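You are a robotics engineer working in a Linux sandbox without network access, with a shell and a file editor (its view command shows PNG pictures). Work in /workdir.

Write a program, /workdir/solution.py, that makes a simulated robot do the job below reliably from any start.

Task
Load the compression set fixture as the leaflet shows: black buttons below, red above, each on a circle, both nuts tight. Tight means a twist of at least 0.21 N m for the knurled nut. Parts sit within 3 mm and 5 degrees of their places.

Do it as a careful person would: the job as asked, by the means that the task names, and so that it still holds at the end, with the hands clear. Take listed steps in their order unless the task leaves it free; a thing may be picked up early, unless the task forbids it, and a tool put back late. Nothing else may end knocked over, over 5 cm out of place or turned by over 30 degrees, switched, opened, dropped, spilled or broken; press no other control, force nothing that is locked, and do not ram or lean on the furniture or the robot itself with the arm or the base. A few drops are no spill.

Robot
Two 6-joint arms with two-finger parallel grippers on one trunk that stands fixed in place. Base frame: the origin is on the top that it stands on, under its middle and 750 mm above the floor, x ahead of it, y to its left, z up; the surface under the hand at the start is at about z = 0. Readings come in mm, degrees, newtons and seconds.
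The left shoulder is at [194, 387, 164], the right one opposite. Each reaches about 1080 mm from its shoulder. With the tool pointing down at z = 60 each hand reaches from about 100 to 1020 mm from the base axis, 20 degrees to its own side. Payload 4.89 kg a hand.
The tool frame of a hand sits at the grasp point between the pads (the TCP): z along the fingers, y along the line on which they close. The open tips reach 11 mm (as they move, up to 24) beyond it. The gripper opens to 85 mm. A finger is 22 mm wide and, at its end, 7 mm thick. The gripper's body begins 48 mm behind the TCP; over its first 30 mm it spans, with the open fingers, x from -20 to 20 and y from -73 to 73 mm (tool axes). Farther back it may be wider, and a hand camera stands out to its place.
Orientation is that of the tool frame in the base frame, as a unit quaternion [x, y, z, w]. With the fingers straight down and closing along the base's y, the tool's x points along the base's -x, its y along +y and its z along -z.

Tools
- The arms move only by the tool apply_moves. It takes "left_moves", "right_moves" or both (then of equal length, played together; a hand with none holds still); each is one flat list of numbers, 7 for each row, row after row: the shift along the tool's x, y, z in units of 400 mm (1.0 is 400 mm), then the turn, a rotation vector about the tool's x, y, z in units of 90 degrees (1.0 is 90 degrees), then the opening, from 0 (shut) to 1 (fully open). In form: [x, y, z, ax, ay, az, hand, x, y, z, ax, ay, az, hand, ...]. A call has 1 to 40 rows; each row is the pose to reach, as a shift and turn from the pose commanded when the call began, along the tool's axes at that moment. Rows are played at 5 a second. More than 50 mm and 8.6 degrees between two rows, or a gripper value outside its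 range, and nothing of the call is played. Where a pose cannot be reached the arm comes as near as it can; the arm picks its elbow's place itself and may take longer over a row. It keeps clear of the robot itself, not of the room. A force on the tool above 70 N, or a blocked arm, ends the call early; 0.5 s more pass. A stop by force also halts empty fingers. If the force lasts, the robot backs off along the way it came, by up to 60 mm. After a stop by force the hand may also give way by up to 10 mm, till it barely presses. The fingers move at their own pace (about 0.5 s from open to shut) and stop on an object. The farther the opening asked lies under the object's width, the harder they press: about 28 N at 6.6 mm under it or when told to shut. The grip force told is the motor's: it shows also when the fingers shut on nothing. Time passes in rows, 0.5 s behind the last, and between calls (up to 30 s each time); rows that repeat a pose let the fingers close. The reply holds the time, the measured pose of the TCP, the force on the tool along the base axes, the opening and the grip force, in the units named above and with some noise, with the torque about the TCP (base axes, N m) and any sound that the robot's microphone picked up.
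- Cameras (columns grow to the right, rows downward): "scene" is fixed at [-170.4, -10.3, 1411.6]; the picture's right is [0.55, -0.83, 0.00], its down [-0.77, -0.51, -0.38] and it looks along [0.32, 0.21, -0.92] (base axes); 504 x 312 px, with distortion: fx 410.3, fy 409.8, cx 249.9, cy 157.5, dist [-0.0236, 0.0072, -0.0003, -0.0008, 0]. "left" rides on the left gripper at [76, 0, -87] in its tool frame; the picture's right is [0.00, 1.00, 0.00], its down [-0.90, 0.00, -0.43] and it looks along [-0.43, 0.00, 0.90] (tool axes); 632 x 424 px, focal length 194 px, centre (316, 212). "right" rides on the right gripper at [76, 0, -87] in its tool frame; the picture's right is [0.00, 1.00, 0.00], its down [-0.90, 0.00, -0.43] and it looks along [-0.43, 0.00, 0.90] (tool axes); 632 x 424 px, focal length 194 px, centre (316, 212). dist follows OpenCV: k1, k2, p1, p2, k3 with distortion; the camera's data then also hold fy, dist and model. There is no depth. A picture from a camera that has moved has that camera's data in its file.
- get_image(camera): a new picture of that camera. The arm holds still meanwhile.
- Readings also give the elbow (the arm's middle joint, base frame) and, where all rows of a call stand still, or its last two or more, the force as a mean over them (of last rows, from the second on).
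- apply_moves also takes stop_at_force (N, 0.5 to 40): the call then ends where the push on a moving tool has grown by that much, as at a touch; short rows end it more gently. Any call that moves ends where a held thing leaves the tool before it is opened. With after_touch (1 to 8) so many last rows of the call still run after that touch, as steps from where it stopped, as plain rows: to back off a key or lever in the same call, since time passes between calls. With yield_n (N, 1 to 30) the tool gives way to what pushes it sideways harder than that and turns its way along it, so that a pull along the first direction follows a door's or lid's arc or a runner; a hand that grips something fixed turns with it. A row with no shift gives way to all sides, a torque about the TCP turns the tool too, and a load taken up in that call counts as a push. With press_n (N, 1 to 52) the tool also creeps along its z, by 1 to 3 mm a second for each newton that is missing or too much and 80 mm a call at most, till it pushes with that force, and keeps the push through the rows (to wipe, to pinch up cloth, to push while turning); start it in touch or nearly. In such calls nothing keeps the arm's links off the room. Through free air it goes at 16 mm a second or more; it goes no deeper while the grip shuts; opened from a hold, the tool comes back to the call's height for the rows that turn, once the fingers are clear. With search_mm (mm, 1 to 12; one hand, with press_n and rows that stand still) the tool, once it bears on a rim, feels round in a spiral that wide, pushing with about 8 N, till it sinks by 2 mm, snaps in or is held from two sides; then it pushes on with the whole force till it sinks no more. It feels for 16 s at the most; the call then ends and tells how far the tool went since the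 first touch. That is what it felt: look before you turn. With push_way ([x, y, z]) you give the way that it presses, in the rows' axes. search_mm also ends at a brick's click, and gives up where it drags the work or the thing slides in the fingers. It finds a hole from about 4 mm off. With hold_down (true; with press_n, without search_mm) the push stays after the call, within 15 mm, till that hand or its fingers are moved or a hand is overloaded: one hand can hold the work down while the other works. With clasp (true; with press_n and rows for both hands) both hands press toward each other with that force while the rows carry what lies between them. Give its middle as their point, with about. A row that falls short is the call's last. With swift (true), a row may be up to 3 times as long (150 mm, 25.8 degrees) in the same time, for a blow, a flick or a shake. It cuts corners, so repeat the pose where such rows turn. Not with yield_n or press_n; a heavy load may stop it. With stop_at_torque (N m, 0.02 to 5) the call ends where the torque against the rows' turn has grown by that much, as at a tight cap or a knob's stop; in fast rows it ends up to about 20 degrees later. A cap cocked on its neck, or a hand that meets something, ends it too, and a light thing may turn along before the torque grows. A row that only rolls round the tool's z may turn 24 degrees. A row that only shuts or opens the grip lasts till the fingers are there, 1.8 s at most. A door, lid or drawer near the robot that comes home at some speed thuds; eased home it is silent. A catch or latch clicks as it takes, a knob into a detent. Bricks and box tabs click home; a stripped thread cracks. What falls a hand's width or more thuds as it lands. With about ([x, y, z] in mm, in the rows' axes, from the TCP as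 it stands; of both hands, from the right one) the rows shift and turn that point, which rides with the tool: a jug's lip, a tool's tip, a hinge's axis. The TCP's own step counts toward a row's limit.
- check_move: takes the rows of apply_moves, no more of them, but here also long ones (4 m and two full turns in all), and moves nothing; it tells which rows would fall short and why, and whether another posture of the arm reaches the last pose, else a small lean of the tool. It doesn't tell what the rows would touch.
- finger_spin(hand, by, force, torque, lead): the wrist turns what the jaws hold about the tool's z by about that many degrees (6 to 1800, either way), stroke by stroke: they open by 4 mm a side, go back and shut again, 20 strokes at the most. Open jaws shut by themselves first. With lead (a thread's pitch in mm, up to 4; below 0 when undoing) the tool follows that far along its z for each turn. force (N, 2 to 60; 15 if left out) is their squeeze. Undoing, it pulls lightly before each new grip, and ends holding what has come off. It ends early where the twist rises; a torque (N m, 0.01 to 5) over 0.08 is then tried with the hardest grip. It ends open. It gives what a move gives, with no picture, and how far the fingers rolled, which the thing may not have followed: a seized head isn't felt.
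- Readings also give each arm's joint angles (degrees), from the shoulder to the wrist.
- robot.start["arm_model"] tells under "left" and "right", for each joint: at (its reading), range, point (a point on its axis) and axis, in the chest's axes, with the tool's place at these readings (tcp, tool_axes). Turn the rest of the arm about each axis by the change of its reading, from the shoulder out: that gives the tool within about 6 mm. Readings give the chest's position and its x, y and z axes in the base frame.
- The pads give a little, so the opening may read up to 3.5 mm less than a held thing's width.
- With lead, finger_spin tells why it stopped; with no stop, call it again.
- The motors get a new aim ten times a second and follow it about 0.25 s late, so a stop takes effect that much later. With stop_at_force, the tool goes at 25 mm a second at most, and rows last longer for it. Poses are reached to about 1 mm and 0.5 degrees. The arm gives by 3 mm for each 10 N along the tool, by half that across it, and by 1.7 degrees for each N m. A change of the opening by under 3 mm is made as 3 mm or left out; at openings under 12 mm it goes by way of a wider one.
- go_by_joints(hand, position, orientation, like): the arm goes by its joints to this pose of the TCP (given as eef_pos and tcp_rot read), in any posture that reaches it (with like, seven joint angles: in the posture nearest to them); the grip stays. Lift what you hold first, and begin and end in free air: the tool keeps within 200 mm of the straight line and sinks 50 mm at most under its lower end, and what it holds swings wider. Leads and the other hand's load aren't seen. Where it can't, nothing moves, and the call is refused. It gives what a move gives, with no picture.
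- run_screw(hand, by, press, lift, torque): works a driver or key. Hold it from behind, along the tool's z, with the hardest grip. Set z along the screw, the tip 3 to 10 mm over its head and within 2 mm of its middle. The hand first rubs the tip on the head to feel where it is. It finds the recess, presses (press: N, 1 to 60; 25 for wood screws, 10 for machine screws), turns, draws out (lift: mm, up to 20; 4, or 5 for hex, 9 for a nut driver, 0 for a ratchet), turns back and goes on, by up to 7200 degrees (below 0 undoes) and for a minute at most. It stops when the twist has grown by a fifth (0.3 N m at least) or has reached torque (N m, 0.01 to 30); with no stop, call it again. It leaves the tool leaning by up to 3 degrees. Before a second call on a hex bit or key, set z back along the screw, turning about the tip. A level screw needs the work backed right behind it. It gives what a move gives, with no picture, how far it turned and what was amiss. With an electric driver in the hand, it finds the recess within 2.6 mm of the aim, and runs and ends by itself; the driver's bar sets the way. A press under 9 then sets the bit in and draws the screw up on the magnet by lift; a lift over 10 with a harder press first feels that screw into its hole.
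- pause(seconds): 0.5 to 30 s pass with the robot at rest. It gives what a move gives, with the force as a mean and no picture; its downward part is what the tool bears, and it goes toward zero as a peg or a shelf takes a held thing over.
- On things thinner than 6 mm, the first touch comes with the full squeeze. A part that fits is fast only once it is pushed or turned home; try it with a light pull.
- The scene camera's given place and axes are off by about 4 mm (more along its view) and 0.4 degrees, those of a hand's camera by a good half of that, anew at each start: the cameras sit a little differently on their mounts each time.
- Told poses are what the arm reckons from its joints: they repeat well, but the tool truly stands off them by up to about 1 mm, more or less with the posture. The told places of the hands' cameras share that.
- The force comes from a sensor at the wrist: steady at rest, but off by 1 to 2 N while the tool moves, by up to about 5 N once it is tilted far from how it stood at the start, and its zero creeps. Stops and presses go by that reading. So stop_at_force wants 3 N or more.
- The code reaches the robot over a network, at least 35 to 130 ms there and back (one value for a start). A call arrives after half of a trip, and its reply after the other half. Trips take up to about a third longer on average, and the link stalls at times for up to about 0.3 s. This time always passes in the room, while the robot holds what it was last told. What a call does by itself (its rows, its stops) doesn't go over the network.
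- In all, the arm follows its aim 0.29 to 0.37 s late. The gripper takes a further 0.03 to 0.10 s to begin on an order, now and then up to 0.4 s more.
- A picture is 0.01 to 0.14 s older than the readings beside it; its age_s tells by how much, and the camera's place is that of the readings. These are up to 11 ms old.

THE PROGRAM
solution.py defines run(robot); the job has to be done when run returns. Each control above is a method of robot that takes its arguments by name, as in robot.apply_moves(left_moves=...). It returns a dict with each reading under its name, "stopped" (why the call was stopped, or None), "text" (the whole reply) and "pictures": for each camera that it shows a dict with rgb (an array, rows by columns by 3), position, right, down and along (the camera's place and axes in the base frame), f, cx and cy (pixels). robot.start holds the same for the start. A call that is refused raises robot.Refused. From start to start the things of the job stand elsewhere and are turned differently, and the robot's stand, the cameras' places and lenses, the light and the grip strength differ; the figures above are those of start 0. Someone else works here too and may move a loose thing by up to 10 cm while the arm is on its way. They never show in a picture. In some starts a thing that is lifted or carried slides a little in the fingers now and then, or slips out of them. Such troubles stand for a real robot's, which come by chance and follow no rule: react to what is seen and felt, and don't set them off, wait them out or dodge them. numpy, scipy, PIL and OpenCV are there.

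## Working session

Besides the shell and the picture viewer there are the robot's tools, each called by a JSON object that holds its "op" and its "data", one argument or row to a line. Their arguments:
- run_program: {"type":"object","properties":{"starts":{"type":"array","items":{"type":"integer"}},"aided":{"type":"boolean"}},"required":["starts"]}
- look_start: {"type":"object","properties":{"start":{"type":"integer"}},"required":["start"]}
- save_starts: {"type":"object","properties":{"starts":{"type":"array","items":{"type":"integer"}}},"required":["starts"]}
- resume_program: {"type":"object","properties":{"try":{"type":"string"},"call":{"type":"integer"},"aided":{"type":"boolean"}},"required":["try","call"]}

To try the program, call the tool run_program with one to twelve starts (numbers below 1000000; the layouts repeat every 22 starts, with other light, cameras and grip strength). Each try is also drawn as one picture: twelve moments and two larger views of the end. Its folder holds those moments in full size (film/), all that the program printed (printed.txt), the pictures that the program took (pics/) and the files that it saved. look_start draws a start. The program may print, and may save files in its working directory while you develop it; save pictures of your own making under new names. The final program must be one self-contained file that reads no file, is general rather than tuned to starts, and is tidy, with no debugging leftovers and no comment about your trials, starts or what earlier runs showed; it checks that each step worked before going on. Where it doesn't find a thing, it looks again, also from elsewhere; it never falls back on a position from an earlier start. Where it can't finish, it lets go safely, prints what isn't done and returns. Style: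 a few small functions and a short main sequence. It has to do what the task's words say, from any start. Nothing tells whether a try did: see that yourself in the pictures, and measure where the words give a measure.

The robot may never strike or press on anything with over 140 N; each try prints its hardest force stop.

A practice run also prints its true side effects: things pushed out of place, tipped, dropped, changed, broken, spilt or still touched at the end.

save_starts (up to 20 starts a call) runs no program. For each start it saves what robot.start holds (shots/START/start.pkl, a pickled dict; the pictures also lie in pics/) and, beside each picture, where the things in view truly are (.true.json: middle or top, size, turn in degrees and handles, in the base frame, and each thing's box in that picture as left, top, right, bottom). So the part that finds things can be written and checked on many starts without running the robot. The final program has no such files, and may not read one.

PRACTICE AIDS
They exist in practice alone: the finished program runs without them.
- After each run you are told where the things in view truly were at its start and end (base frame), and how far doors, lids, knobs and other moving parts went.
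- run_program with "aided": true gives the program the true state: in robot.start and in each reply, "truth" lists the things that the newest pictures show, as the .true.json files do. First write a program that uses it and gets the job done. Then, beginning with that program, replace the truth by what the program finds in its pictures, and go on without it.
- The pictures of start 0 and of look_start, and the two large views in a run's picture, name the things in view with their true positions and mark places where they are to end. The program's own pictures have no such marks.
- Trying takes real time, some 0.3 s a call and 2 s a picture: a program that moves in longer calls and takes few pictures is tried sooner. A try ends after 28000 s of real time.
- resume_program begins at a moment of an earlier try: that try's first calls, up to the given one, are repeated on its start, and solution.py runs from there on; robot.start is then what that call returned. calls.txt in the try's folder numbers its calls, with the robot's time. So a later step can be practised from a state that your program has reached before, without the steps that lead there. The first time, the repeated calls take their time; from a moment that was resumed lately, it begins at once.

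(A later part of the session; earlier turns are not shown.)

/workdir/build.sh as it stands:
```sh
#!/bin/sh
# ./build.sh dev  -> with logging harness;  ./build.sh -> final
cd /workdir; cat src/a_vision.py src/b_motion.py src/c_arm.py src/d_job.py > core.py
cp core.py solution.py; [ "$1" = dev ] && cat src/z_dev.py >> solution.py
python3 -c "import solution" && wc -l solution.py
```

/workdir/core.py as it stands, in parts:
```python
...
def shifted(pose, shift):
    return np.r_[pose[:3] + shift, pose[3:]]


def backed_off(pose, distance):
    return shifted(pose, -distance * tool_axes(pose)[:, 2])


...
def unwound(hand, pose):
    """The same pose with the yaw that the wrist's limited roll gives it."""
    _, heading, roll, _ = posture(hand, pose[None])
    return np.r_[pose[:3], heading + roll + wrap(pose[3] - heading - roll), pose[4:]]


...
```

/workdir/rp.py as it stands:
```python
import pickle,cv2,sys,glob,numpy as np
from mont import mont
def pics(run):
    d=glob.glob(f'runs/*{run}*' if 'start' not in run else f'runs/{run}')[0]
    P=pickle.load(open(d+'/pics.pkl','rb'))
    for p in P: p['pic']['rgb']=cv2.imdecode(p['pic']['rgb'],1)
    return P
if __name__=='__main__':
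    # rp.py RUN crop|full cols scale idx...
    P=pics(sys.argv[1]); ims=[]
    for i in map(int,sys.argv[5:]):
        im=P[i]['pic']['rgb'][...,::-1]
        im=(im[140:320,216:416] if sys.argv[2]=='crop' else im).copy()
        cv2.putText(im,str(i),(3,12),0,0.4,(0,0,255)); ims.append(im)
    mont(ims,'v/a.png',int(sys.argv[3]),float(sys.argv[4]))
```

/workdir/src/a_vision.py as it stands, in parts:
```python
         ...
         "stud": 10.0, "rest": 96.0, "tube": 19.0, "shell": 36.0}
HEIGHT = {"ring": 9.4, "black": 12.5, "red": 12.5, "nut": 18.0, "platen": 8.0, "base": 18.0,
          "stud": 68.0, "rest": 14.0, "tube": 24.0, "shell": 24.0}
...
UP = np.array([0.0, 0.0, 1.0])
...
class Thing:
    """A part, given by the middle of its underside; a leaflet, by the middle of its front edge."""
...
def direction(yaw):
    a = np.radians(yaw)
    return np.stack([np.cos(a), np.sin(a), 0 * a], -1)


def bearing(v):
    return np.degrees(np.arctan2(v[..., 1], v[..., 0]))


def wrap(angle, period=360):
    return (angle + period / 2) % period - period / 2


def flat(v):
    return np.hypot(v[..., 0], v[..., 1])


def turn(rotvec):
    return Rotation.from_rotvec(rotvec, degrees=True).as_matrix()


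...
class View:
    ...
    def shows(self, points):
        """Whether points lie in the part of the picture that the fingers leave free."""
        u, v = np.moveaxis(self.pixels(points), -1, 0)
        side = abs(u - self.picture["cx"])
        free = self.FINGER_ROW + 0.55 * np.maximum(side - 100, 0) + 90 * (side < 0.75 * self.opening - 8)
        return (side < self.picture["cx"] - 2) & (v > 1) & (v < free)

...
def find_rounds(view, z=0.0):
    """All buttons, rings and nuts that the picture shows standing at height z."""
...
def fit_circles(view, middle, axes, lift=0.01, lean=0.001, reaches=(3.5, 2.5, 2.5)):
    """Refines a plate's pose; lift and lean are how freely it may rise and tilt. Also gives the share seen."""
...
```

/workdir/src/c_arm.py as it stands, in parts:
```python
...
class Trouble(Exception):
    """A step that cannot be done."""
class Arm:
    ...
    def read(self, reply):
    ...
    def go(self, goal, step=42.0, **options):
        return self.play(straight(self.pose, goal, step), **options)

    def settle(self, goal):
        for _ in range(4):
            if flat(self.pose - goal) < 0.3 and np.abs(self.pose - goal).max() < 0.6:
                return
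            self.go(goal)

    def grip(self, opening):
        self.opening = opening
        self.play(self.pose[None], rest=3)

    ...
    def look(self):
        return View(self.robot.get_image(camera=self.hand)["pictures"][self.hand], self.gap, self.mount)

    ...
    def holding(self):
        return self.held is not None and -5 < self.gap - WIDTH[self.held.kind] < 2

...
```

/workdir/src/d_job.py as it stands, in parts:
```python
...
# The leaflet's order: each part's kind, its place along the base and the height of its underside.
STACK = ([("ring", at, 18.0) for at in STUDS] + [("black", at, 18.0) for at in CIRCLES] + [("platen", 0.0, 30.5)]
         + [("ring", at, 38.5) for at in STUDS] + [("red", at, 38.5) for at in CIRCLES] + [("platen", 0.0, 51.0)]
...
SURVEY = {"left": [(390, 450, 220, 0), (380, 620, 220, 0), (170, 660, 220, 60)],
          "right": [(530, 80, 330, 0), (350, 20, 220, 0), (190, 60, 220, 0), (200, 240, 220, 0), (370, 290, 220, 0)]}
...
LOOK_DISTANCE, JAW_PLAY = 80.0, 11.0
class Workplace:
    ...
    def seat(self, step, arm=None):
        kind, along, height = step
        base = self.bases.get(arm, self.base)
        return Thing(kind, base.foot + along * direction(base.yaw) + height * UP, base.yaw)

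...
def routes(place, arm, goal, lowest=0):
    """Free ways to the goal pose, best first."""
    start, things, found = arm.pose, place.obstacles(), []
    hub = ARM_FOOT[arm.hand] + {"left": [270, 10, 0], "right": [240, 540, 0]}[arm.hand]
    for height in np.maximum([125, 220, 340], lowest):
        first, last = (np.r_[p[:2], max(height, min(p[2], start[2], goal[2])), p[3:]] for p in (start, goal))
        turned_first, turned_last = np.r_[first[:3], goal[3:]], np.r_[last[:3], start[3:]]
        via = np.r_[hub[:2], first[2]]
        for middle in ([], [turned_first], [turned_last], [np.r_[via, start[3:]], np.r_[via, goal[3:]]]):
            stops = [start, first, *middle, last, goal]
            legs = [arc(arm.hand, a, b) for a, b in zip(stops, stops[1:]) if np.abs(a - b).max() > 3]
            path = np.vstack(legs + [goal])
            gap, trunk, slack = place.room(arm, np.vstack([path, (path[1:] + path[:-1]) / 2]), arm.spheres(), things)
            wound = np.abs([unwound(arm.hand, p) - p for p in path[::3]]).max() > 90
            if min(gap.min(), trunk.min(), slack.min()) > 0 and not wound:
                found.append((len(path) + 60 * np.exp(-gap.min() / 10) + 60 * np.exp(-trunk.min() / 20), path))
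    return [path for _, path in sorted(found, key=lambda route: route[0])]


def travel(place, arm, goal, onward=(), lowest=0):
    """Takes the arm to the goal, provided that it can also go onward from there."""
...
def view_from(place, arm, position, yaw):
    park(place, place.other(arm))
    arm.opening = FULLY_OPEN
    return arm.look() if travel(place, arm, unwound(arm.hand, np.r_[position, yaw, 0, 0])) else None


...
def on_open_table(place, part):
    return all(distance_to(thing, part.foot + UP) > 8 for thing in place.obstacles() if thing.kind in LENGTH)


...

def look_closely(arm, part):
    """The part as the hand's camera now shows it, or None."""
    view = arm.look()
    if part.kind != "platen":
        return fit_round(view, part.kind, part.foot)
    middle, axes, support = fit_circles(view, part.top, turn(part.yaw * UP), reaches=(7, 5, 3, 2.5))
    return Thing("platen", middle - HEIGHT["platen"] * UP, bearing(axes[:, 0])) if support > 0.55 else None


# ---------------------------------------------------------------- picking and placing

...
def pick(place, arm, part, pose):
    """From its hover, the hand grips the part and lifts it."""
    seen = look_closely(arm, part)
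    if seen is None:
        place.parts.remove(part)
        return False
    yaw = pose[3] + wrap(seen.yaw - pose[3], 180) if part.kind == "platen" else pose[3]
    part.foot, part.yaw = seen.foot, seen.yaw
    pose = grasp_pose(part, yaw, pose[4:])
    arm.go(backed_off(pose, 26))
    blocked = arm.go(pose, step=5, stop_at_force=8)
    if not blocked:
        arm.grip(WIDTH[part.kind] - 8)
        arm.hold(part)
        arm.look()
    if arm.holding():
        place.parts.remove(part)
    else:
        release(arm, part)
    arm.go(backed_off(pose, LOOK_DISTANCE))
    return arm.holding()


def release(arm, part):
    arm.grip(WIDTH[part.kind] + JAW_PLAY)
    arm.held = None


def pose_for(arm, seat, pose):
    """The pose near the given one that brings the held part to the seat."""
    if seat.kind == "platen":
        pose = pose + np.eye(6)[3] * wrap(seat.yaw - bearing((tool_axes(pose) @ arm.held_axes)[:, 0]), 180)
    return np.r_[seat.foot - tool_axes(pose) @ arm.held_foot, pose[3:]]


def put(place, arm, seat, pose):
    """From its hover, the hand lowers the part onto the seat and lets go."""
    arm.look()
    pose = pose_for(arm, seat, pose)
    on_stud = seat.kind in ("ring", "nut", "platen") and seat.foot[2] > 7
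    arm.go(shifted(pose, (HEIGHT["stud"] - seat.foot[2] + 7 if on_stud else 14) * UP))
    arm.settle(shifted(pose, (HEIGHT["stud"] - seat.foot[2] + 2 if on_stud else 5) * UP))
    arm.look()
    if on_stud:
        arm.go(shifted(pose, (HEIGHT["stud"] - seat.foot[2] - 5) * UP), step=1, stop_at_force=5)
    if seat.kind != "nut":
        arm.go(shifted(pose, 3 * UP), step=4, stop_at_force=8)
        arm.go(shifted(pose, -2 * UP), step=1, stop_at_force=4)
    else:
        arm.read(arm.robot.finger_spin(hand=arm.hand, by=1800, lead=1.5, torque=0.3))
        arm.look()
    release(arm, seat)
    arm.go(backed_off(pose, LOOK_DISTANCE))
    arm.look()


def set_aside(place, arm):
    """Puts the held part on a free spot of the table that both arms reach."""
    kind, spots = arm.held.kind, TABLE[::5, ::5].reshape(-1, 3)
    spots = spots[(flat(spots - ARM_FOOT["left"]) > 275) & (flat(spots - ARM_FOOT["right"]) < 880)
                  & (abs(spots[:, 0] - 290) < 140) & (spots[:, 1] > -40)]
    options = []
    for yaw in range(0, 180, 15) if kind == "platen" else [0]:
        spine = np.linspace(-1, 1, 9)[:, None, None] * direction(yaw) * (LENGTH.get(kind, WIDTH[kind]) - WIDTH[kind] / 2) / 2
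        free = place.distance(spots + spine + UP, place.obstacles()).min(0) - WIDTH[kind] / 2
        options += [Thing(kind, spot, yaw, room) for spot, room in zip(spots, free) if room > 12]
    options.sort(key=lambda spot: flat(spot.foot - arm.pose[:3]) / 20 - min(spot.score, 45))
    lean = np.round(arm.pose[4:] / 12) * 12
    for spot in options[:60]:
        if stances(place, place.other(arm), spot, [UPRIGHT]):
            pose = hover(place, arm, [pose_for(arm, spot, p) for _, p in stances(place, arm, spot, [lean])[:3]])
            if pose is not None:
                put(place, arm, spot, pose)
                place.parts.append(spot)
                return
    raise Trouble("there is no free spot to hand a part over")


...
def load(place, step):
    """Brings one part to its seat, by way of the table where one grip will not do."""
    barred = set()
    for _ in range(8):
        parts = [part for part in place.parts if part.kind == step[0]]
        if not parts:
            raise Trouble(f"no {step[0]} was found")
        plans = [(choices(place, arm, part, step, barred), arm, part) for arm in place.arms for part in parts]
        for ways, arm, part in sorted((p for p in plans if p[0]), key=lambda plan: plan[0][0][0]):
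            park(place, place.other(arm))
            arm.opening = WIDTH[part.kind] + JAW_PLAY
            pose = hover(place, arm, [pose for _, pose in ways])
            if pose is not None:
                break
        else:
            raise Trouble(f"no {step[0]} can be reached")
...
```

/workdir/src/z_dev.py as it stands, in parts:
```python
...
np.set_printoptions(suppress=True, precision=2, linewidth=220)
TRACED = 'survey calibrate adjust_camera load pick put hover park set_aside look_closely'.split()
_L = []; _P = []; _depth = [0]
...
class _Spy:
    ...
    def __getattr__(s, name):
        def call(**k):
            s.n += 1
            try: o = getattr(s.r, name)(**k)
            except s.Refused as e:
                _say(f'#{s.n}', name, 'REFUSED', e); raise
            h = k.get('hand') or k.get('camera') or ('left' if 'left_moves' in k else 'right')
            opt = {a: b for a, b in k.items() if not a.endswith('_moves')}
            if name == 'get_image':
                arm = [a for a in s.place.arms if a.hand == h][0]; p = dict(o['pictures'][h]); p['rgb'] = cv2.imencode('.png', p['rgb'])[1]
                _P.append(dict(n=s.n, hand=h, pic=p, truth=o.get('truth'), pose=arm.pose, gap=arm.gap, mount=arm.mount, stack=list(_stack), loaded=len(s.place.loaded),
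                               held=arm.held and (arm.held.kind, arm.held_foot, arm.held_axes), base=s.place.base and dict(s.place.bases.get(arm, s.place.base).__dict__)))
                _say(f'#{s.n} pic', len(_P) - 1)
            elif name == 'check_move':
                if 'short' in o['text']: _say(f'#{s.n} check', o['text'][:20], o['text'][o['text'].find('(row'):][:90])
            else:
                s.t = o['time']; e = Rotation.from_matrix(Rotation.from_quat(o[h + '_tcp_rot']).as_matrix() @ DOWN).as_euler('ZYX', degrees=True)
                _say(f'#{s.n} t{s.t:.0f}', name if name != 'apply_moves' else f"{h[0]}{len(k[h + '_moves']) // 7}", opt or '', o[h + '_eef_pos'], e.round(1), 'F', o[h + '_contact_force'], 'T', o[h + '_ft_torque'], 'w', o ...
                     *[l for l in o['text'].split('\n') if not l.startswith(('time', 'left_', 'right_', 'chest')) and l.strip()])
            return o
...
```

```bash
cd /workdir
python3 - <<'EOF'
s=open('src/a_vision.py').read()
s=s.replace('"base": 18.0','"base": 17.0')
open('src/a_vision.py','w').write(s)
s=open('src/c_arm.py').read()
a=s.index('    def settle'); b=s.index('    def grip')
s=s[:a]+s[b:]
open('src/c_arm.py','w').write(s)
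s=open('src/d_job.py').read()
s=s.replace('at, 18.0','at, 17.0').replace('30.5','29.5').replace('38.5','37.5').replace('51.0','50.0').replace('59.0','58.0')
a=s.index('def look_closely'); b=s.index('# ---------------------------------------------------------------- picking')
s=s[:a]+'''def notice(place, view):
    """Brings the loose parts up to date with a picture; gives those that it shows."""
    seen = [part for part in find_rounds(view) if flat(part.foot - view.eye) < view.eye[2] and on_open_table(place, part)]
    place.parts = seen + [old for old in place.parts if all(flat(old.foot - new.foot) > 16 for new in seen)]
    return seen


def look_closely(place, arm, part):
    """The part as the hand's camera now shows it, or None."""
    view = arm.look()
    place.parts.remove(part)
    seen = notice(place, view)
    if part.kind != "platen":
        return next((new for new in seen if new.kind == part.kind and flat(new.foot - part.foot) < 12), None)
    middle, axes, support = fit_circles(view, part.top, turn(part.yaw * UP), reaches=(7, 5, 3, 2.5))
    if support > 0.55:
        place.parts.append(Thing("platen", middle - HEIGHT["platen"] * UP, bearing(axes[:, 0])))
        return place.parts[-1]
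    return None


def search(place, kind):
    for arm in sorted(place.arms, key=lambda arm: arm.parked):
        for pose in SURVEY[arm.hand]:
            view = view_from(place, arm, pose[:3], pose[3])
            if view and any(part.kind == kind for part in notice(place, view)):
                return
    raise Trouble(f"no {kind} was found")


'''+s[b:]
s=s.replace('''    seen = look_closely(arm, part)
    if seen is None:
        place.parts.remove(part)
        return False
    yaw = pose[3] + wrap(seen.yaw - pose[3], 180) if part.kind == "platen" else pose[3]
    part.foot, part.yaw = seen.foot, seen.yaw
''','''    part = look_closely(place, arm, part)
    if part is None:
        return False
    yaw = pose[3] + wrap(part.yaw - pose[3], 180) if part.kind == "platen" else pose[3]
''')
s=s.replace('''    if arm.holding():
        place.parts.remove(part)
    else:
        release(arm, part)
    arm.go(backed_off(pose, LOOK_DISTANCE))
    return arm.holding()
''','''    if not arm.holding():
        release(arm, part)
    arm.go(backed_off(pose, LOOK_DISTANCE))
    if arm.holding():
        place.parts.remove(part)
        return True
    release(arm, part)
    arm.look()
    return False
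''')
a=s.index('def put('); b=s.index('def set_aside')
s=s[:a]+'''def thread_on(arm, pose):
    """Lowers the held part over the stud's end, pecking round about where it does not go on at once."""
    for offset in [0 * UP, 0 * UP, *(1.5 * direction(np.arange(0, 360, 60))), *(3 * direction(np.arange(0, 360, 40)))]:
        aim = shifted(pose, offset)
        arm.go(shifted(aim, 2 * UP))
        for _ in range(2):
            arm.go(shifted(aim, -6 * UP), step=1, stop_at_force=5)
            if not -4 < arm.pose[2] - aim[2] < -0.8:
                break
        if arm.pose[2] < aim[2] - 3:
            return aim
    raise Trouble("a part does not go on its stud")


def put(place, arm, seat, pose):
    """From its hover, the hand lowers the part onto the seat and lets go."""
    arm.look()
    if seat.kind == "platen" and seat.foot[2] > 7:
        here = arm.pose
        for side in (-90, 90):
            if travel(place, arm, unwound(arm.hand, here + np.eye(6)[3] * side)):
                arm.look()
                break
        travel(place, arm, here)
    pose = pose_for(arm, seat, pose)
    on_stud = seat.kind in ("ring", "nut", "platen") and seat.foot[2] > 7
    arm.go(shifted(pose, (HEIGHT["stud"] - seat.foot[2] + 8 if on_stud else 12) * UP))
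    arm.look()
    if seat.kind == "nut" and on_stud:
        raise Trouble("at the nut")
    if on_stud:
        pose = np.r_[thread_on(arm, shifted(pose, (HEIGHT["stud"] - seat.foot[2]) * UP))[:2], pose[2:]]
    for _ in range(3):
        if not arm.go(shifted(pose, 3 * UP), step=4, rest=0, stop_at_force=6):
            break
    arm.go(shifted(pose, -2 * UP), step=1, stop_at_force=4)
    release(arm, seat)
    arm.go(backed_off(pose, LOOK_DISTANCE))
    arm.look()


'''+s[b:]
s=s.replace('''        parts = [part for part in place.parts if part.kind == step[0]]
        if not parts:
            raise Trouble(f"no {step[0]} was found")
''','''        if not any(part.kind == step[0] for part in place.parts):
            search(place, step[0])
        parts = [part for part in place.parts if part.kind == step[0]]
''')
s=s.replace("60 * np.exp(-gap.min() / 10)","30 * np.exp(-gap.min() / 8)")
open('src/d_job.py','w').write(s)
s=open('src/z_dev.py').read()
s=s.replace("'right_', 'chest')","'right_', 'chest', 'left j', 'right j')").replace("look_closely'","look_closely search thread_on'").replace("o['stopped'] or '',\n","\n")
s=s.replace("*[l for l in o['text']","*[l.replace('; the commanded pose is now the measured one','').replace('the force on the tool changed by as much as was asked','force') for l in o['text']")
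open('src/z_dev.py','w').write(s)
EOF
./build.sh dev
```

```text
934 solution.py
```

{"op": "run_program", "data": {
  "starts": [0,2,5,10,16,21],
  "aided": true
}}

```text
start 0: the program ran to its end; ended at 570 s after 374 calls; force stops 0; side effects: cs nut1 is still touched; picture: runs/009_start0/film.png
truly, at the start (base frame, mm): fixture base middle [290.0, 245.0, 34.0], turned -90.0 degrees; set button middle [137.0, 277.0, 6.0], turned 77.0 degrees; set button middle [466.0, -18.0, 6.0], turned -141.0 degrees; set button middle [158.0, -69.0, 6.0], turned 26.0 degrees; spacer ring middle [408.0, -5.0, 5.0], turned -12.0 degrees; spacer ring middle [523.0, -45.0, 5.0], turned -114.0 degrees; platen middle [303.0, 462.0, 18.0], turned -73.0 degrees; set button middle [384.0, 296.0, 6.0], turned 155.0 degrees; set button middle [129.0, 147.0, 6.0], turned 118.0 degrees; set button middle [319.0, 43.0, 6.0], turned 23.0 degrees; spacer ring middle [189.0, 167.0, 5.0], turned 136.0 degrees; spacer ring middle [373.0, 41.0, 5.0], turned -45.0 degrees; platen middle [395.0, 490.0, 18.0], turned -73.0 degrees; knurled nut middle [193.0, 304.0, 9.0], turned -124.0 degrees; knurled nut middle [402.0, 239.0, 9.0], turned 7.0 degrees; leaflet middle [599.0, 259.0, 133.0], turned -94.0 degrees
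truly, at the end (base frame, mm): fixture base middle [290.0, 245.0, 34.0], turned -90.0 degrees; platen middle [290.0, 245.0, 33.0], turned -90.0 degrees; platen middle [289.0, 245.0, 54.0], turned 90.0 degrees; knurled nut middle [193.0, 304.0, 9.0], turned -124.0 degrees; knurled nut middle [290.0, 169.0, 85.0], turned -8.0 degrees; inner tube middle [310.0, -129.0, 12.0], turned -90.0 degrees; leaflet middle [599.0, 259.0, 133.0], turned -94.0 degrees; outer shell middle [240.0, -129.0, 12.0], turned -90.0 degrees; plate rest middle [349.0, 476.0, 7.0], turned -73.0 degrees; rubber charge middle [380.0, -152.0, 6.0], turned -94.0 degrees; guide pin middle [415.0, -326.0, 50.0], turned -90.0 degrees; inner tube middle [310.0, -197.0, 12.0], turned -90.0 degrees; outer shell middle [240.0, -197.0, 12.0], turned -90.0 degrees; core pin middle [415.0, -378.0, 26.0], turned -90.0 degrees; leaflet middle [599.0, -460.0, 133.0], turned -90.0 degrees; rubber charge middle [380.0, -240.0, 6.0], turned -85.0 degrees
Not finished: at the nut
loaded 12 sim 570s calls 374 pics 94 real 749s

start 2: the program ran to its end; ended at 519 s after 354 calls; force stops 0; side effects: cs nut1 is still touched; picture: runs/009_start2/film.png
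truly, at the start (base frame, mm): fixture base middle [290.0, 245.0, 34.0], turned -90.0 degrees; set button middle [341.0, -44.0, 6.0], turned 47.0 degrees; set button middle [521.0, 16.0, 6.0], turned 5.0 degrees; set button middle [461.0, -47.0, 6.0], turned 64.0 degrees; spacer ring middle [195.0, 133.0, 5.0], turned 127.0 degrees; spacer ring middle [422.0, 239.0, 5.0], turned 60.0 degrees; platen middle [331.0, 509.0, 18.0], turned -104.0 degrees; set button middle [263.0, 80.0, 6.0], turned 136.0 degrees; set button middle [151.0, 71.0, 6.0], turned 89.0 degrees; set button middle [178.0, 254.0, 6.0], turned -21.0 degrees; spacer ring middle [364.0, 333.0, 5.0], turned 127.0 degrees; spacer ring middle [445.0, 170.0, 5.0], turned -179.0 degrees; platen middle [424.0, 487.0, 18.0], turned -104.0 degrees; knurled nut middle [198.0, 394.0, 9.0], turned -61.0 degrees; knurled nut middle [418.0, 67.0, 9.0], turned 160.0 degrees; plate rest middle [378.0, 498.0, 7.0], turned -104.0 degrees
truly, at the end (base frame, mm): fixture base middle [290.0, 245.0, 34.0], turned -90.0 degrees; platen middle [289.0, 244.0, 54.0], turned 90.0 degrees; platen middle [290.0, 245.0, 33.0], turned 90.0 degrees; knurled nut middle [198.0, 394.0, 9.0], turned -61.0 degrees; knurled nut middle [289.0, 320.0, 85.0], turned 146.0 degrees; plate rest middle [377.0, 498.0, 7.0], turned -104.0 degrees; leaflet middle [598.0, 270.0, 133.0], turned -89.0 degrees; guide pin middle [415.0, -326.0, 50.0], turned -90.0 degrees; core pin middle [415.0, -378.0, 26.0], turned -90.0 degrees; leaflet middle [599.0, -460.0, 133.0], turned -90.0 degrees; rubber charge middle [380.0, -240.0, 6.0], turned -85.0 degrees; core pin middle [415.0, -430.0, 26.0], turned -90.0 degrees; inner tube middle [310.0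, -265.0, 12.0], turned -90.0 degrees; pin block middle [415.0, -430.0, 10.0], turned -90.0 degrees; inner tube middle [310.0, -197.0, 12.0], turned -90.0 degrees; rubber charge middle [380.0, -152.0, 6.0], turned -94.0 degrees
Not finished: at the nut
loaded 12 sim 519s calls 354 pics 90 real 630s

start 5: the program ran to its end; ended at 64 s after 48 calls; force stops 0; side effects: none; picture: runs/009_start5/film.png
truly, at the start (base frame, mm): fixture base middle [332.0, 337.0, 34.0], turned -91.0 degrees; set button middle [190.0, 309.0, 6.0], turned 157.0 degrees; set button middle [437.0, 78.0, 6.0], turned -162.0 degrees; set button middle [166.0, 113.0, 6.0], turned -112.0 degrees; spacer ring middle [423.0, 307.0, 5.0], turned 83.0 degrees; spacer ring middle [192.0, 363.0, 5.0], turned -120.0 degrees; platen middle [231.0, 620.0, 18.0], turned -90.0 degrees; set button middle [254.0, 298.0, 6.0], turned 18.0 degrees; set button middle [253.0, 370.0, 6.0], turned -159.0 degrees; set button middle [152.0, 4.0, 6.0], turned 155.0 degrees; spacer ring middle [407.0, 425.0, 5.0], turned 19.0 degrees; spacer ring middle [259.0, 227.0, 5.0], turned 84.0 degrees; platen middle [327.0, 621.0, 18.0], turned -90.0 degrees; knurled nut middle [395.0, 508.0, 9.0], turned -134.0 degrees; knurled nut middle [211.0, 167.0, 9.0], turned 88.0 degrees; plate rest middle [279.0, 621.0, 7.0], turned -90.0 degrees
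truly, at the end (base frame, mm): fixture base middle [332.0, 337.0, 34.0], turned -91.0 degrees; set button middle [190.0, 309.0, 6.0], turned 157.0 degrees; set button middle [437.0, 78.0, 6.0], turned -162.0 degrees; spacer ring middle [423.0, 307.0, 5.0], turned 83.0 degrees; spacer ring middle [192.0, 363.0, 5.0], turned -120.0 degrees; platen middle [231.0, 620.0, 18.0], turned -90.0 degrees; set button middle [254.0, 298.0, 6.0], turned 18.0 degrees; set button middle [253.0, 370.0, 6.0], turned -159.0 degrees; set button middle [152.0, 4.0, 6.0], turned 155.0 degrees; spacer ring middle [407.0, 425.0, 5.0], turned 19.0 degrees; spacer ring middle [259.0, 227.0, 5.0], turned 84.0 degrees; platen middle [327.0, 621.0, 18.0], turned -90.0 degrees; knurled nut middle [395.0, 508.0, 9.0], turned -134.0 degrees; knurled nut middle [211.0, 167.0, 9.0], turned 88.0 degrees; leaflet middle [604.0, 327.0, 133.0], turned -88.0 degrees; plate rest middle [279.0, 621.0, 7.0], turned -90.0 degrees
Not finished: the right arm cannot get out of the way
loaded 0 sim 63s calls 48 pics 14 real 76s

start 10: the program ran to its end; ended at 665 s after 464 calls; force stops 0; side effects: cs nut0 is still touched; picture: runs/009_start10/film.png
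truly, at the start (base frame, mm): fixture base middle [290.0, 245.0, 34.0], turned -90.0 degrees; set button middle [408.0, 182.0, 6.0], turned 164.0 degrees; set button middle [183.0, 179.0, 6.0], turned 85.0 degrees; set button middle [511.0, -15.0, 6.0], turned -148.0 degrees; spacer ring middle [198.0, 294.0, 5.0], turned -125.0 degrees; spacer ring middle [185.0, 230.0, 5.0], turned 62.0 degrees; platen middle [319.0, 480.0, 18.0], turned -57.0 degrees; set button middle [207.0, 396.0, 6.0], turned 75.0 degrees; set button middle [259.0, -13.0, 6.0], turned -54.0 degrees; set button middle [168.0, 110.0, 6.0], turned -49.0 degrees; spacer ring middle [453.0, 243.0, 5.0], turned -148.0 degrees; spacer ring middle [314.0, 46.0, 5.0], turned 165.0 degrees; platen middle [400.0, 532.0, 18.0], turned -57.0 degrees; knurled nut middle [393.0, 31.0, 9.0], turned -77.0 degrees; knurled nut middle [86.0, 88.0, 9.0], turned -163.0 degrees; inner tube middle [310.0, -129.0, 12.0], turned -90.0 degrees
truly, at the end (base frame, mm): fixture base middle [290.0, 245.0, 34.0], turned -90.0 degrees; platen middle [289.0, 245.0, 54.0], turned 90.0 degrees; platen middle [290.0, 245.0, 33.0], turned 90.0 degrees; knurled nut middle [289.0, 169.0, 85.0], turned -77.0 degrees; knurled nut middle [86.0, 88.0, 9.0], turned -163.0 degrees; inner tube middle [310.0, -129.0, 12.0], turned -90.0 degrees; outer shell middle [240.0, -129.0, 12.0], turned -90.0 degrees; leaflet middle [601.0, 272.0, 133.0], turned -89.0 degrees; rubber charge middle [380.0, -152.0, 6.0], turned -94.0 degrees; guide pin middle [415.0, -326.0, 50.0], turned -90.0 degrees; plate rest middle [360.0, 507.0, 7.0], turned -57.0 degrees; inner tube middle [310.0, -197.0, 12.0], turned -90.0 degrees; outer shell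 middle [240.0, -197.0, 12.0], turned -90.0 degrees; core pin middle [415.0, -378.0, 26.0], turned -90.0 degrees; leaflet middle [599.0, -460.0, 133.0], turned -90.0 degrees; rubber charge middle [380.0, -240.0, 6.0], turned -85.0 degrees
Not finished: at the nut
loaded 12 sim 665s calls 464 pics 93 real 926s

start 16: the program ran to its end; ended at 562 s after 387 calls; force stops 0; side effects: cs nut1 is still touched; picture: runs/009_start16/film.png
truly, at the start (base frame, mm): fixture base middle [290.0, 245.0, 34.0], turned -90.0 degrees; set button middle [441.0, 150.0, 6.0], turned -31.0 degrees; set button middle [452.0, 48.0, 6.0], turned 94.0 degrees; set button middle [169.0, -34.0, 6.0], turned -87.0 degrees; spacer ring middle [219.0, 79.0, 5.0], turned 28.0 degrees; platen middle [306.0, 508.0, 18.0], turned -78.0 degrees; set button middle [402.0, 257.0, 6.0], turned -26.0 degrees; set button middle [310.0, 72.0, 6.0], turned 180.0 degrees; set button middle [151.0, 199.0, 6.0], turned 130.0 degrees; spacer ring middle [416.0, 373.0, 5.0], turned 93.0 degrees; spacer ring middle [99.0, -50.0, 5.0], turned 130.0 degrees; platen middle [399.0, 528.0, 18.0], turned -78.0 degrees; knurled nut middle [224.0, 21.0, 9.0], turned -58.0 degrees; knurled nut middle [539.0, -24.0, 9.0], turned -167.0 degrees; plate rest middle [353.0, 518.0, 7.0], turned -78.0 degrees; leaflet middle [595.0, 263.0, 133.0], turned -90.0 degrees
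truly, at the end (base frame, mm): fixture base middle [290.0, 245.0, 34.0], turned -90.0 degrees; platen middle [289.0, 246.0, 54.0], turned 90.0 degrees; platen middle [290.0, 246.0, 33.0], turned 90.0 degrees; knurled nut middle [224.0, 21.0, 9.0], turned -58.0 degrees; knurled nut middle [290.0, 170.0, 86.0], turned -151.0 degrees; leaflet middle [595.0, 263.0, 133.0], turned -90.0 degrees; inner tube middle [310.0, -129.0, 12.0], turned -90.0 degrees; outer shell middle [240.0, -129.0, 12.0], turned -90.0 degrees; rubber charge middle [380.0, -152.0, 6.0], turned -94.0 degrees; guide pin middle [415.0, -326.0, 50.0], turned -90.0 degrees; plate rest middle [353.0, 518.0, 7.0], turned -78.0 degrees; inner tube middle [310.0, -197.0, 12.0], turned -90.0 degrees; outer shell middle [240.0, -197.0, 12.0], turned -90.0 degrees; core pin middle [415.0, -378.0, 26.0], turned -90.0 degrees; leaflet middle [599.0, -460.0, 133.0], turned -90.0 degrees; rubber charge middle [380.0, -240.0, 6.0], turned -85.0 degrees
Not finished: at the nut
loaded 12 sim 562s calls 387 pics 86 real 725s

start 21: the program ran to its end; ended at 575 s after 368 calls; force stops 0; side effects: cs nut0 is still touched; picture: runs/009_start21/film.png
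truly, at the start (base frame, mm): fixture base middle [290.0, 245.0, 34.0], turned -90.0 degrees; set button middle [180.0, 77.0, 6.0], turned 99.0 degrees; set button middle [160.0, 313.0, 6.0], turned 48.0 degrees; set button middle [349.0, 85.0, 6.0], turned 3.0 degrees; spacer ring middle [468.0, 287.0, 5.0], turned -62.0 degrees; spacer ring middle [270.0, 112.0, 5.0], turned -146.0 degrees; platen middle [332.0, 507.0, 18.0], turned -91.0 degrees; set button middle [400.0, 238.0, 6.0], turned -35.0 degrees; set button middle [372.0, 311.0, 6.0], turned -149.0 degrees; set button middle [303.0, -52.0, 6.0], turned 47.0 degrees; spacer ring middle [271.0, 408.0, 5.0], turned -9.0 degrees; spacer ring middle [419.0, 136.0, 5.0], turned 64.0 degrees; platen middle [428.0, 506.0, 18.0], turned -91.0 degrees; knurled nut middle [265.0, 41.0, 9.0], turned -71.0 degrees; knurled nut middle [191.0, 448.0, 9.0], turned -137.0 degrees; leaflet middle [612.0, 197.0, 133.0], turned -90.0 degrees
truly, at the end (base frame, mm): fixture base middle [290.0, 245.0, 34.0], turned -90.0 degrees; platen middle [290.0, 244.0, 54.0], turned 90.0 degrees; platen middle [290.0, 245.0, 33.0], turned 90.0 degrees; knurled nut middle [289.0, 168.0, 85.0], turned -55.0 degrees; knurled nut middle [191.0, 448.0, 9.0], turned -137.0 degrees; inner tube middle [310.0, -129.0, 12.0], turned -90.0 degrees; outer shell middle [240.0, -129.0, 12.0], turned -90.0 degrees; leaflet middle [612.0, 197.0, 133.0], turned -90.0 degrees; rubber charge middle [380.0, -152.0, 6.0], turned -94.0 degrees; guide pin middle [415.0, -326.0, 50.0], turned -90.0 degrees; plate rest middle [379.0, 507.0, 7.0], turned -91.0 degrees; inner tube middle [310.0, -197.0, 12.0], turned -90.0 degrees; outer shell middle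 [240.0, -197.0, 12.0], turned -90.0 degrees; core pin middle [415.0, -378.0, 26.0], turned -90.0 degrees; leaflet middle [599.0, -460.0, 133.0], turned -90.0 degrees; rubber charge middle [380.0, -240.0, 6.0], turned -85.0 degrees
Not finished: at the nut
loaded 12 sim 575s calls 368 pics 86 real 738s
```

```bash
cd /workdir; cat > sm.py <<'EOF'
import sys,re,glob
# one line per event of note
for d in sorted(glob.glob(f'runs/{sys.argv[1]}*'),key=lambda d:int(d.split('start')[1])):
    print('==',d); L=open(d+'/log.txt').read().split('\n'); cur=''
    for i,l in enumerate(L):
        s=l.strip()
        if s.startswith('> load'): cur=s[8:]
        if any(k in s for k in('left the tool','< pick False','> search','> set_aside','REFUSED','look_closely None','passed its limit','blocked','sound','hover None','Traceback')): print('  ',cur,i+1,s[:30],'..',s[-70:] if len(s)>60 else s[30:])
        if s.startswith('> thread_on'): n=0
        if s.startswith('#') and 'n' in dir(): n+=1
        if s.startswith('< thread_on') and n>2: print('  ',cur,i+1,'thread calls',n)
    print('   checks failed',sum(' check ' in l for l in L))
EOF
python3 sm.py 009; tail -12 runs/009_start5/log.txt | cut -c1-200; sed -n '/load  (platen,0.00,29/,/< load/p' runs/009_start0/log.txt | cut -c1-200
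```

```text
== runs/009_start0
   (ring,76.00,17.00) 124 thread calls 6
   (black,-40.00,17.00) 150 < pick False .. 
   (black,-40.00,17.00) 157 < look_closely None .. 
   (black,-40.00,17.00) 158 < pick False .. 
   (black,40.00,17.00) 221 > search  black .. 
   (platen,0.00,29.50) 264 #202 t317 r4  [309.0, 446.1, 1 .. w 41.5 0.1 stopped in row 4 (right hand): the held thing left the tool
   (platen,0.00,29.50) 267 < pick False .. 
   (platen,0.00,50.00) 491 thread calls 10
   checks failed 0
== runs/009_start2
   (black,0.00,17.00) 172 < pick False .. 
   (black,0.00,17.00) 179 < look_closely None .. 
   (black,0.00,17.00) 180 < pick False .. 
   (ring,-76.00,37.50) 301 thread calls 3
   (platen,0.00,50.00) 465 thread calls 3
   checks failed 0
== runs/009_start5
   checks failed 0
== runs/009_start10
   (ring,-76.00,17.00) 101 thread calls 16
   (ring,76.00,17.00) 127 < pick False .. 
   (ring,76.00,17.00) 134 < look_closely None .. 
   (ring,76.00,17.00) 135 < pick False .. 
   (ring,76.00,17.00) 189 thread calls 32
   (platen,0.00,29.50) 294 #234 t339 l4  [398.6, 534.4, 1 ..  w 41.7 0.0 stopped in row 4 (left hand): the held thing left the tool
   (platen,0.00,29.50) 297 < pick False .. 
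   (platen,0.00,29.50) 355 thread calls 32
   (platen,0.00,50.00) 580 thread calls 30
   checks failed 0
== runs/009_start16
   (ring,76.00,17.00) 136 thread calls 19
   (platen,0.00,29.50) 270 thread calls 15
   (ring,-76.00,37.50) 311 thread calls 8
   (platen,0.00,50.00) 486 thread calls 14
   checks failed 0
== runs/009_start21
   (ring,-76.00,17.00) 98 thread calls 13
   (platen,0.00,29.50) 267 thread calls 8
   (ring,-76.00,37.50) 302 thread calls 5
   (platen,0.00,50.00) 471 thread calls 8
   checks failed 0
  #38 t53 r16  [335.7, 338.6, 124.8] [14.9  0.1  0.1] F [0.0, 0.0, 0.0] T [-0.02, 0.02, 0.0] w 85.2 0.0
  #39 pic 10
  #41 t58 r16  [335.9, 339.1, 125.0] [105.7  -0.1   0.1] F [-0.3, 0.0, -0.2] T [0.01, -0.04, 0.01] w 85.2 0.0
  #42 pic 11
  #44 t62 r16  [336.1, 338.9, 124.7] [-164.5    0.     0. ] F [0.0, 0.1, -0.4] T [0.0, 0.04, 0.0] w 85.2 0.1
  #45 pic 12
  #47 t63 r5  [335.3, 338.8, 200.8] [-164.5    0.1    0.2] F [0.1, 0.4, -0.3] T [-0.05, 0.03, 0.0] w 85.2 0.0
  #48 pic 13
  > adjust_camera list6 base[335.88 338.9    0.  ]y88.9 -> ([-1.44 -0.64 -2.9   0.13 -0.29 -0.1 ],base[333.28 335.69   0.  ]y88.9)
< calibrate None
> calibrate  left
  > park  right
> load  (platen,0.00,29.50)
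  > hover  right list7
    #196 t309 r10  [307.8, 443.6, 110.4] [107.  -11.9   0.1] F [0.3, -0.2, 0.6] T [0.03, 0.04, 0.02] w 61.6 0.0
  < hover [302.03 459.46  32.08 107.28 -12.     0.  ]
  > pick  right platen[301.63 460.75  14.  ]y-72.7 [302.03 459.46  32.08 107.28 -12.     0.  ]
    > look_closely  right platen[301.63 460.75  14.  ]y-72.7
      #197 pic 50
    < look_closely platen[303.45 463.11  14.  ]y-72.8
    #198 t311 r4  [305.2, 457.0, 58.1] [107.  -11.9   0.1] F [0.0, -0.1, 0.2] T [0.03, 0.0, 0.01] w 61.6 0.1
    #199 t314 r8 {'stop_at_force': 8} [304.2, 461.6, 31.6] [107.5 -12.1  -0.2] F [-0.3, 0.1, 0.4] T [-0.01, -0.04, 0.01] w 61.6 0.1
    #200 t315 r4  [304.2, 461.5, 31.9] [107.5 -12.   -0.3] F [-0.1, 0.7, 0.3] T [0.1, 0.03, -0.01] w 49.9 22.7
    #201 pic 51
    #202 t317 r4  [309.0, 446.1, 110.3] [106.9 -12.4   0.2] F [-0.2, 0.1, 0.3] T [-0.01, -0.03, -0.02] w 41.5 0.1 stopped in row 4 (right hand): the held thing left the tool
    #203 t319 r4  [309.1, 446.1, 110.7] [106.9 -12.4   0.3] F [-0.4, 0.1, 0.1] T [-0.01, -0.05, -0.03] w 61.6 0.0
    #204 pic 52
  < pick False
  > hover  right list7
    #206 t321 r5  [308.9, 446.0, 110.0] [106.9 -11.9   0.1] F [-0.1, -0.1, 0.4] T [0.01, -0.01, 0.01] w 61.6 0.0
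  < hover [303.85 461.82  32.08 107.18 -12.     0.  ]
  > pick  right platen[303.45 463.11  14.  ]y-72.8 [303.85 461.82  32.08 107.18 -12.     0.  ]
    > look_closely  right platen[303.45 463.11  14.  ]y-72.8
      #207 pic 53
    < look_closely platen[305.28 459.92  14.  ]y-72.2
    #208 t323 r4  [306.8, 453.4, 57.8] [107.9 -12.1  -0.4] F [-0.4, -0.2, 0.5] T [0.03, -0.06, -0.01] w 61.6 0.1
    #209 t325 r8 {'stop_at_force': 8} [305.9, 458.7, 31.8] [107.8 -12.   -0.1] F [-0.5, 0.0, 0.3] T [0.01, -0.06, 0.01] w 61.6 0.2
    #210 t327 r4  [305.8, 458.7, 32.0] [107.8 -12.    0.1] F [-0.5, 1.1, 0.6] T [-0.05, 0.01, -0.01] w 49.9 22.6
    #211 pic 54
    #212 t329 r4  [310.6, 442.7, 109.8] [107.8 -11.8   0.1] F [-0.4, 0.3, -6.0] T [0.0, -0.04, -0.01] w 49.9 22.4
  < pick True
  > hover  right ([290.49 244.66  47.5   90.1  -12.     0.  ],[290.29 247.31  47.5  -89.9  -12.     0.  ])
    #214 t332 r10  [291.2, 228.2, 125.7] [ 90.5 -12.2   0.3] F [-0.3, 0.2, -5.5] T [-0.03, -0.02, 0.0] w 49.9 22.0
  < hover [290.49 244.66  47.5   90.1  -12.     0.  ]
  > put  right platen[290.39 245.98  29.5 ]y90.0 [290.49 244.66  47.5   90.1  -12.     0.  ]
    #215 pic 55
    #217 t336 r16  [290.7, 228.2, 124.8] [  0.2 -12.2   0.3] F [0.2, 0.3, -5.7] T [-0.03, 0.05, -0.01] w 49.9 22.8
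    #218 pic 56
    #220 t341 r16  [291.7, 228.6, 126.5] [ 90.3 -12.    0.1] F [0.1, -0.1, -5.9] T [0.03, 0.02, -0.01] w 49.9 22.5
    #221 t342 r3  [290.2, 244.2, 94.1] [ 90.3 -12.    0.1] F [0.0, -0.4, -5.2] T [0.06, -0.01, 0.01] w 49.9 22.5
    #222 pic 57
    > thread_on right [290.49 244.66  86.    90.1  -12.     0.  ]
      #223 t344 r3  [291.0, 244.9, 88.2] [ 89.8 -11.9   0.1] F [0.2, 0.1, -5.3] T [-0.02, 0.03, 0.02] w 49.9 22.8
      #224 t346 r11 {'stop_at_force': 5} [290.1, 244.9, 79.2] [ 90.2 -12.2  -0.2] F [-0.1, -1.1, -5.9] T [0.04, 0.01, 0.01] w 49.9 23.0
    < thread_on [290.49 244.66  86.    90.1  -12.     0.  ]
    #225 t349 r8 {'stop_at_force': 6} [290.5, 244.4, 51.1] [ 90.2 -12.2  -0.2] F [-0.5, -0.1, -5.5] T [0.03, -0.05, 0.0] w 49.9 22.3
    #226 t351 r8 {'stop_at_force': 4} [290.4, 244.7, 47.8] [ 90.2 -11.8  -0.1] F [-0.1, 0.2, -4.8] T [0.02, -0.04, 0.01] w 49.9 22.3 stopped in row 7 (right hand): force; the commanded pose now lies o
    #227 t353 r4  [290.4, 244.7, 47.8] [ 90.2 -11.8  -0.1] F [-0.1, 0.2, 0.5] T [-0.03, -0.01, 0.0] w 61.6 0.0
    #228 t354 r4  [290.8, 228.3, 125.7] [ 90.2 -11.8  -0.1] F [-0.1, -0.1, -0.3] T [0.02, -0.01, -0.02] w 61.6 0.0
    #229 pic 58
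  < put None
< load None
```

```bash
cd /workdir && for s in 10 16 21 0; do echo == $s; grep adjust_camera runs/009_start$s/log.txt | cut -c40-; python3 - <<EOF
import re,numpy as np
L=open('runs/009_start$s/log.txt').read().split('\n')
num=lambda s:np.array([float(x) for x in re.findall(r'-?\d+\.?\d*',s)])
for i,l in enumerate(L):
    if '> put' in l: put=l.strip()[7:45]
    if '> thread_on' in l:
        aim=num(l[l.index('['):]); out=[]; j=i+1
        while '< thread_on' not in L[j]:
            if 'stop_at' in L[j]:
                v=num(L[j][L[j].index('} [')+2:L[j].index(' F ')]); out.append(f"({v[0]-aim[0]:.1f},{v[1]-aim[1]:.1f},{v[2]-aim[2]:.1f})")
            j+=1
        print(put,'yaw',aim[3],aim[4],' '.join(out))
EOF
done
```

```text
== 10
.46   0.  ]y89.8 -> ([-2.41  0.01 -0.34  0.01  0.1   0.12],base[290.02 244.31   0.  ]y89.8)
.31   0.  ]y89.8 -> ([ 0.28  0.47 -3.93  0.05 -0.05 -0.  ],base[289.95 246.94   0.  ]y89.7)
left ring[289.51 170.94  17.  ]y89.7 [ yaw -30.33 0.0 (0.3,-0.8,-1.6) (0.3,-0.9,-1.4) (-0.1,0.5,-0.7) (1.8,-0.0,-0.8) (0.1,1.3,-0.9) (0.9,0.9,-0.6) (-0.9,1.9,-0.8) (-1.7,-0.5,-0.7) (0.4,-1.6,-5.7)
left ring[290.38 322.94  17.  ]y89.7 [ yaw 59.67 0.0 (0.4,-0.2,-0.7) (0.2,0.2,-0.6) (1.8,0.0,-0.5) (0.7,1.3,-0.5) (-0.6,1.2,-0.8) (-1.8,-0.4,-0.7) (-0.6,-1.7,-1.4) (-1.1,-1.5,-1.7) (1.2,-1.0,-0.8) (2.9,-0.2,-0.7) (2.7,1.8,-0.7) (0.6,2.3,-0.7) (-1.8,2.7,-0.8) (-2.9,1.2,-0.6) (-1.8,-1.6,-2.0) (-2.1,-1.4,-1.7) (-1.1,-2.8,-6.1)
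left platen[289.95 246.94  29.5 ]y89.7 yaw -90.43 0.0 (-0.2,0.0,9.4) (0.3,0.0,9.3) (1.9,-0.3,9.1) (1.8,0.0,9.2) (0.5,1.1,9.2) (-1.2,-0.1,9.2) (-1.1,-1.2,9.1) (0.2,-1.8,9.1) (2.1,-1.2,8.9) (2.1,2.2,8.7) (1.1,2.9,8.8) (0.7,3.0,8.8) (-1.8,1.1,8.9) (-2.4,-1.2,8.6) (-0.6,-2.8,-0.4) (0.5,-2.6,-5.6)
right ring[289.78 168.31  37.5 ]y89.8  yaw 89.82 0.0 (0.1,-0.2,-6.4)
right ring[290.25 320.31  37.5 ]y89.8  yaw 89.82 0.0 (-0.1,0.0,-6.2)
left platen[289.95 246.94  50.  ]y89.7 yaw -90.61 0.0 (-0.1,0.2,2.4) (0.6,0.2,2.3) (1.2,0.1,2.3) (0.4,1.0,2.5) (-0.8,1.6,2.3) (-1.4,-0.5,2.5) (-0.5,-1.0,2.4) (1.5,-0.9,2.2) (3.0,-0.3,2.3) (1.9,1.4,2.3) (1.1,3.5,2.3) (-1.8,2.1,2.4) (-2.5,1.3,2.4) (-3.6,-0.8,2.3) (-0.5,-2.6,-6.6)
== 16
.46   0.  ]y90.0 -> ([ 3.17  1.25 -0.39 -0.18  0.21 -0.  ],base[288.89 243.72   0.  ]y90.1)
.72   0.  ]y90.1 -> ([ 0.67 -0.11  2.29  0.05 -0.06 -0.03],base[289.56 246.02   0.  ]y90.0)
left ring[289.61 170.02  17.  ]y90.0 [ yaw -29.97 0.0 (0.2,-0.7,-5.7)
left ring[289.52 322.02  17.  ]y90.0 [ yaw 60.03 0.0 (0.6,-0.6,-1.1) (0.1,-0.3,-1.0) (-0.3,0.2,-0.8) (1.7,0.2,-0.9) (1.8,0.4,-0.9) (1.0,1.2,-0.7) (-1.0,1.2,-0.8) (-1.7,0.4,-0.6) (-0.0,-1.6,-2.4) (0.1,-1.9,-2.6) (0.4,-1.6,-6.0)
left platen[289.56 246.02  29.5 ]y90.0 yaw -89.71 0.0 (-0.1,-0.3,-0.2) (-0.2,0.5,-0.3) (1.9,-0.4,0.0) (0.3,1.8,-0.4) (-0.6,1.4,-0.1) (-2.1,-0.2,-0.3) (0.2,-1.6,-4.0) (-0.0,-1.6,-5.1)
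left ring[289.61 170.02  37.5 ]y90.0 [ yaw -29.97 0.0 (0.7,-0.6,-1.5) (0.3,-0.2,-1.5) (-0.3,0.9,-0.5) (1.3,-0.8,-2.0) (1.1,-1.0,-4.9)
right ring[288.79 319.72  37.5 ]y90.1  yaw 75.08 0.0 (0.1,0.3,-6.5)
left platen[289.56 246.02  50.  ]y90.0 yaw -90.17 0.0 (0.0,0.1,-0.1) (-0.3,-0.0,-0.2) (1.2,0.4,-0.2) (1.1,1.0,-0.2) (-0.8,1.2,-0.3) (-1.9,0.5,-0.2) (0.4,-2.2,-4.3)
== 21
.82   0.  ]y89.8 -> ([ 2.21 -1.63 -1.83  0.02  0.05 -0.05],base[290.89 245.64   0.  ]y89.8)
.64   0.  ]y89.8 -> ([-0.75  0.42  1.77  0.04 -0.03  0.03],base[289.13 243.8    0.  ]y90.1)
left ring[289.21 167.8   17.  ]y90.1 [ yaw -29.95 0.0 (0.6,0.1,-1.5) (0.4,0.2,-1.3) (0.3,-0.7,-0.6) (0.9,0.2,-1.1) (0.9,0.6,-1.5) (1.0,0.8,-1.9) (0.8,1.1,-2.4) (-0.1,1.5,-4.6)
left ring[289.06 319.8   17.  ]y90.1 [ yaw 60.05 0.0 (0.5,0.5,-5.3)
left platen[289.13 243.8   29.5 ]y90.1 yaw -89.87 0.0 (0.1,-0.5,-0.4) (0.0,-0.1,-0.5) (1.8,0.4,-0.5) (0.6,2.1,-6.2)
left ring[289.21 167.8   37.5 ]y90.1 [ yaw -29.95 0.0 (1.0,0.4,-2.4) (0.6,0.2,-1.9) (0.9,0.4,-5.7)
right ring[291.16 321.64  37.5 ]y89.8  yaw 44.8 0.0 (-0.3,0.0,-6.0)
left platen[289.13 243.8   50.  ]y90.1 yaw -89.82 0.0 (0.2,-0.2,0.0) (-0.3,0.2,-0.2) (1.0,-0.0,-0.4) (0.8,1.7,-6.1)
== 0
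.06   0.  ]y90.0 -> ([ 0.77  0.34 -1.62 -0.15  0.06 -0.  ],base[290.39 245.98   0.  ]y90.0)
.98   0.  ]y90.0 -> ([-0.32 -0.29  0.34 -0.21  0.11  0.07],base[289.93 244.42   0.  ]y90.2)
left ring[290.23 168.42  17.  ]y90.2 [ yaw -29.78 0.0 (0.5,0.0,-6.4)
left ring[289.63 320.42  17.  ]y90.2 [ yaw 60.22 0.0 (0.6,0.5,-2.0) (-0.1,0.3,-2.6) (0.0,0.3,-2.9) (-0.1,0.2,-3.2)
right platen[290.39 245.98  29.5 ]y90. yaw 90.1 -12.0 (-0.4,0.2,-6.8)
right ring[290.43 169.98  37.5 ]y90.0  yaw 75.03 0.0 (-0.1,0.2,-6.7)
right ring[290.36 321.98  37.5 ]y90.0  yaw 60.03 0.0 (0.2,0.6,-5.7)
left platen[289.93 244.42  50.  ]y90.2 yaw -89.68 0.0 (0.3,0.5,-0.7) (-0.4,-0.9,-0.2) (1.2,0.6,-0.5) (1.2,1.3,-0.7) (-0.6,1.5,-6.1)
```

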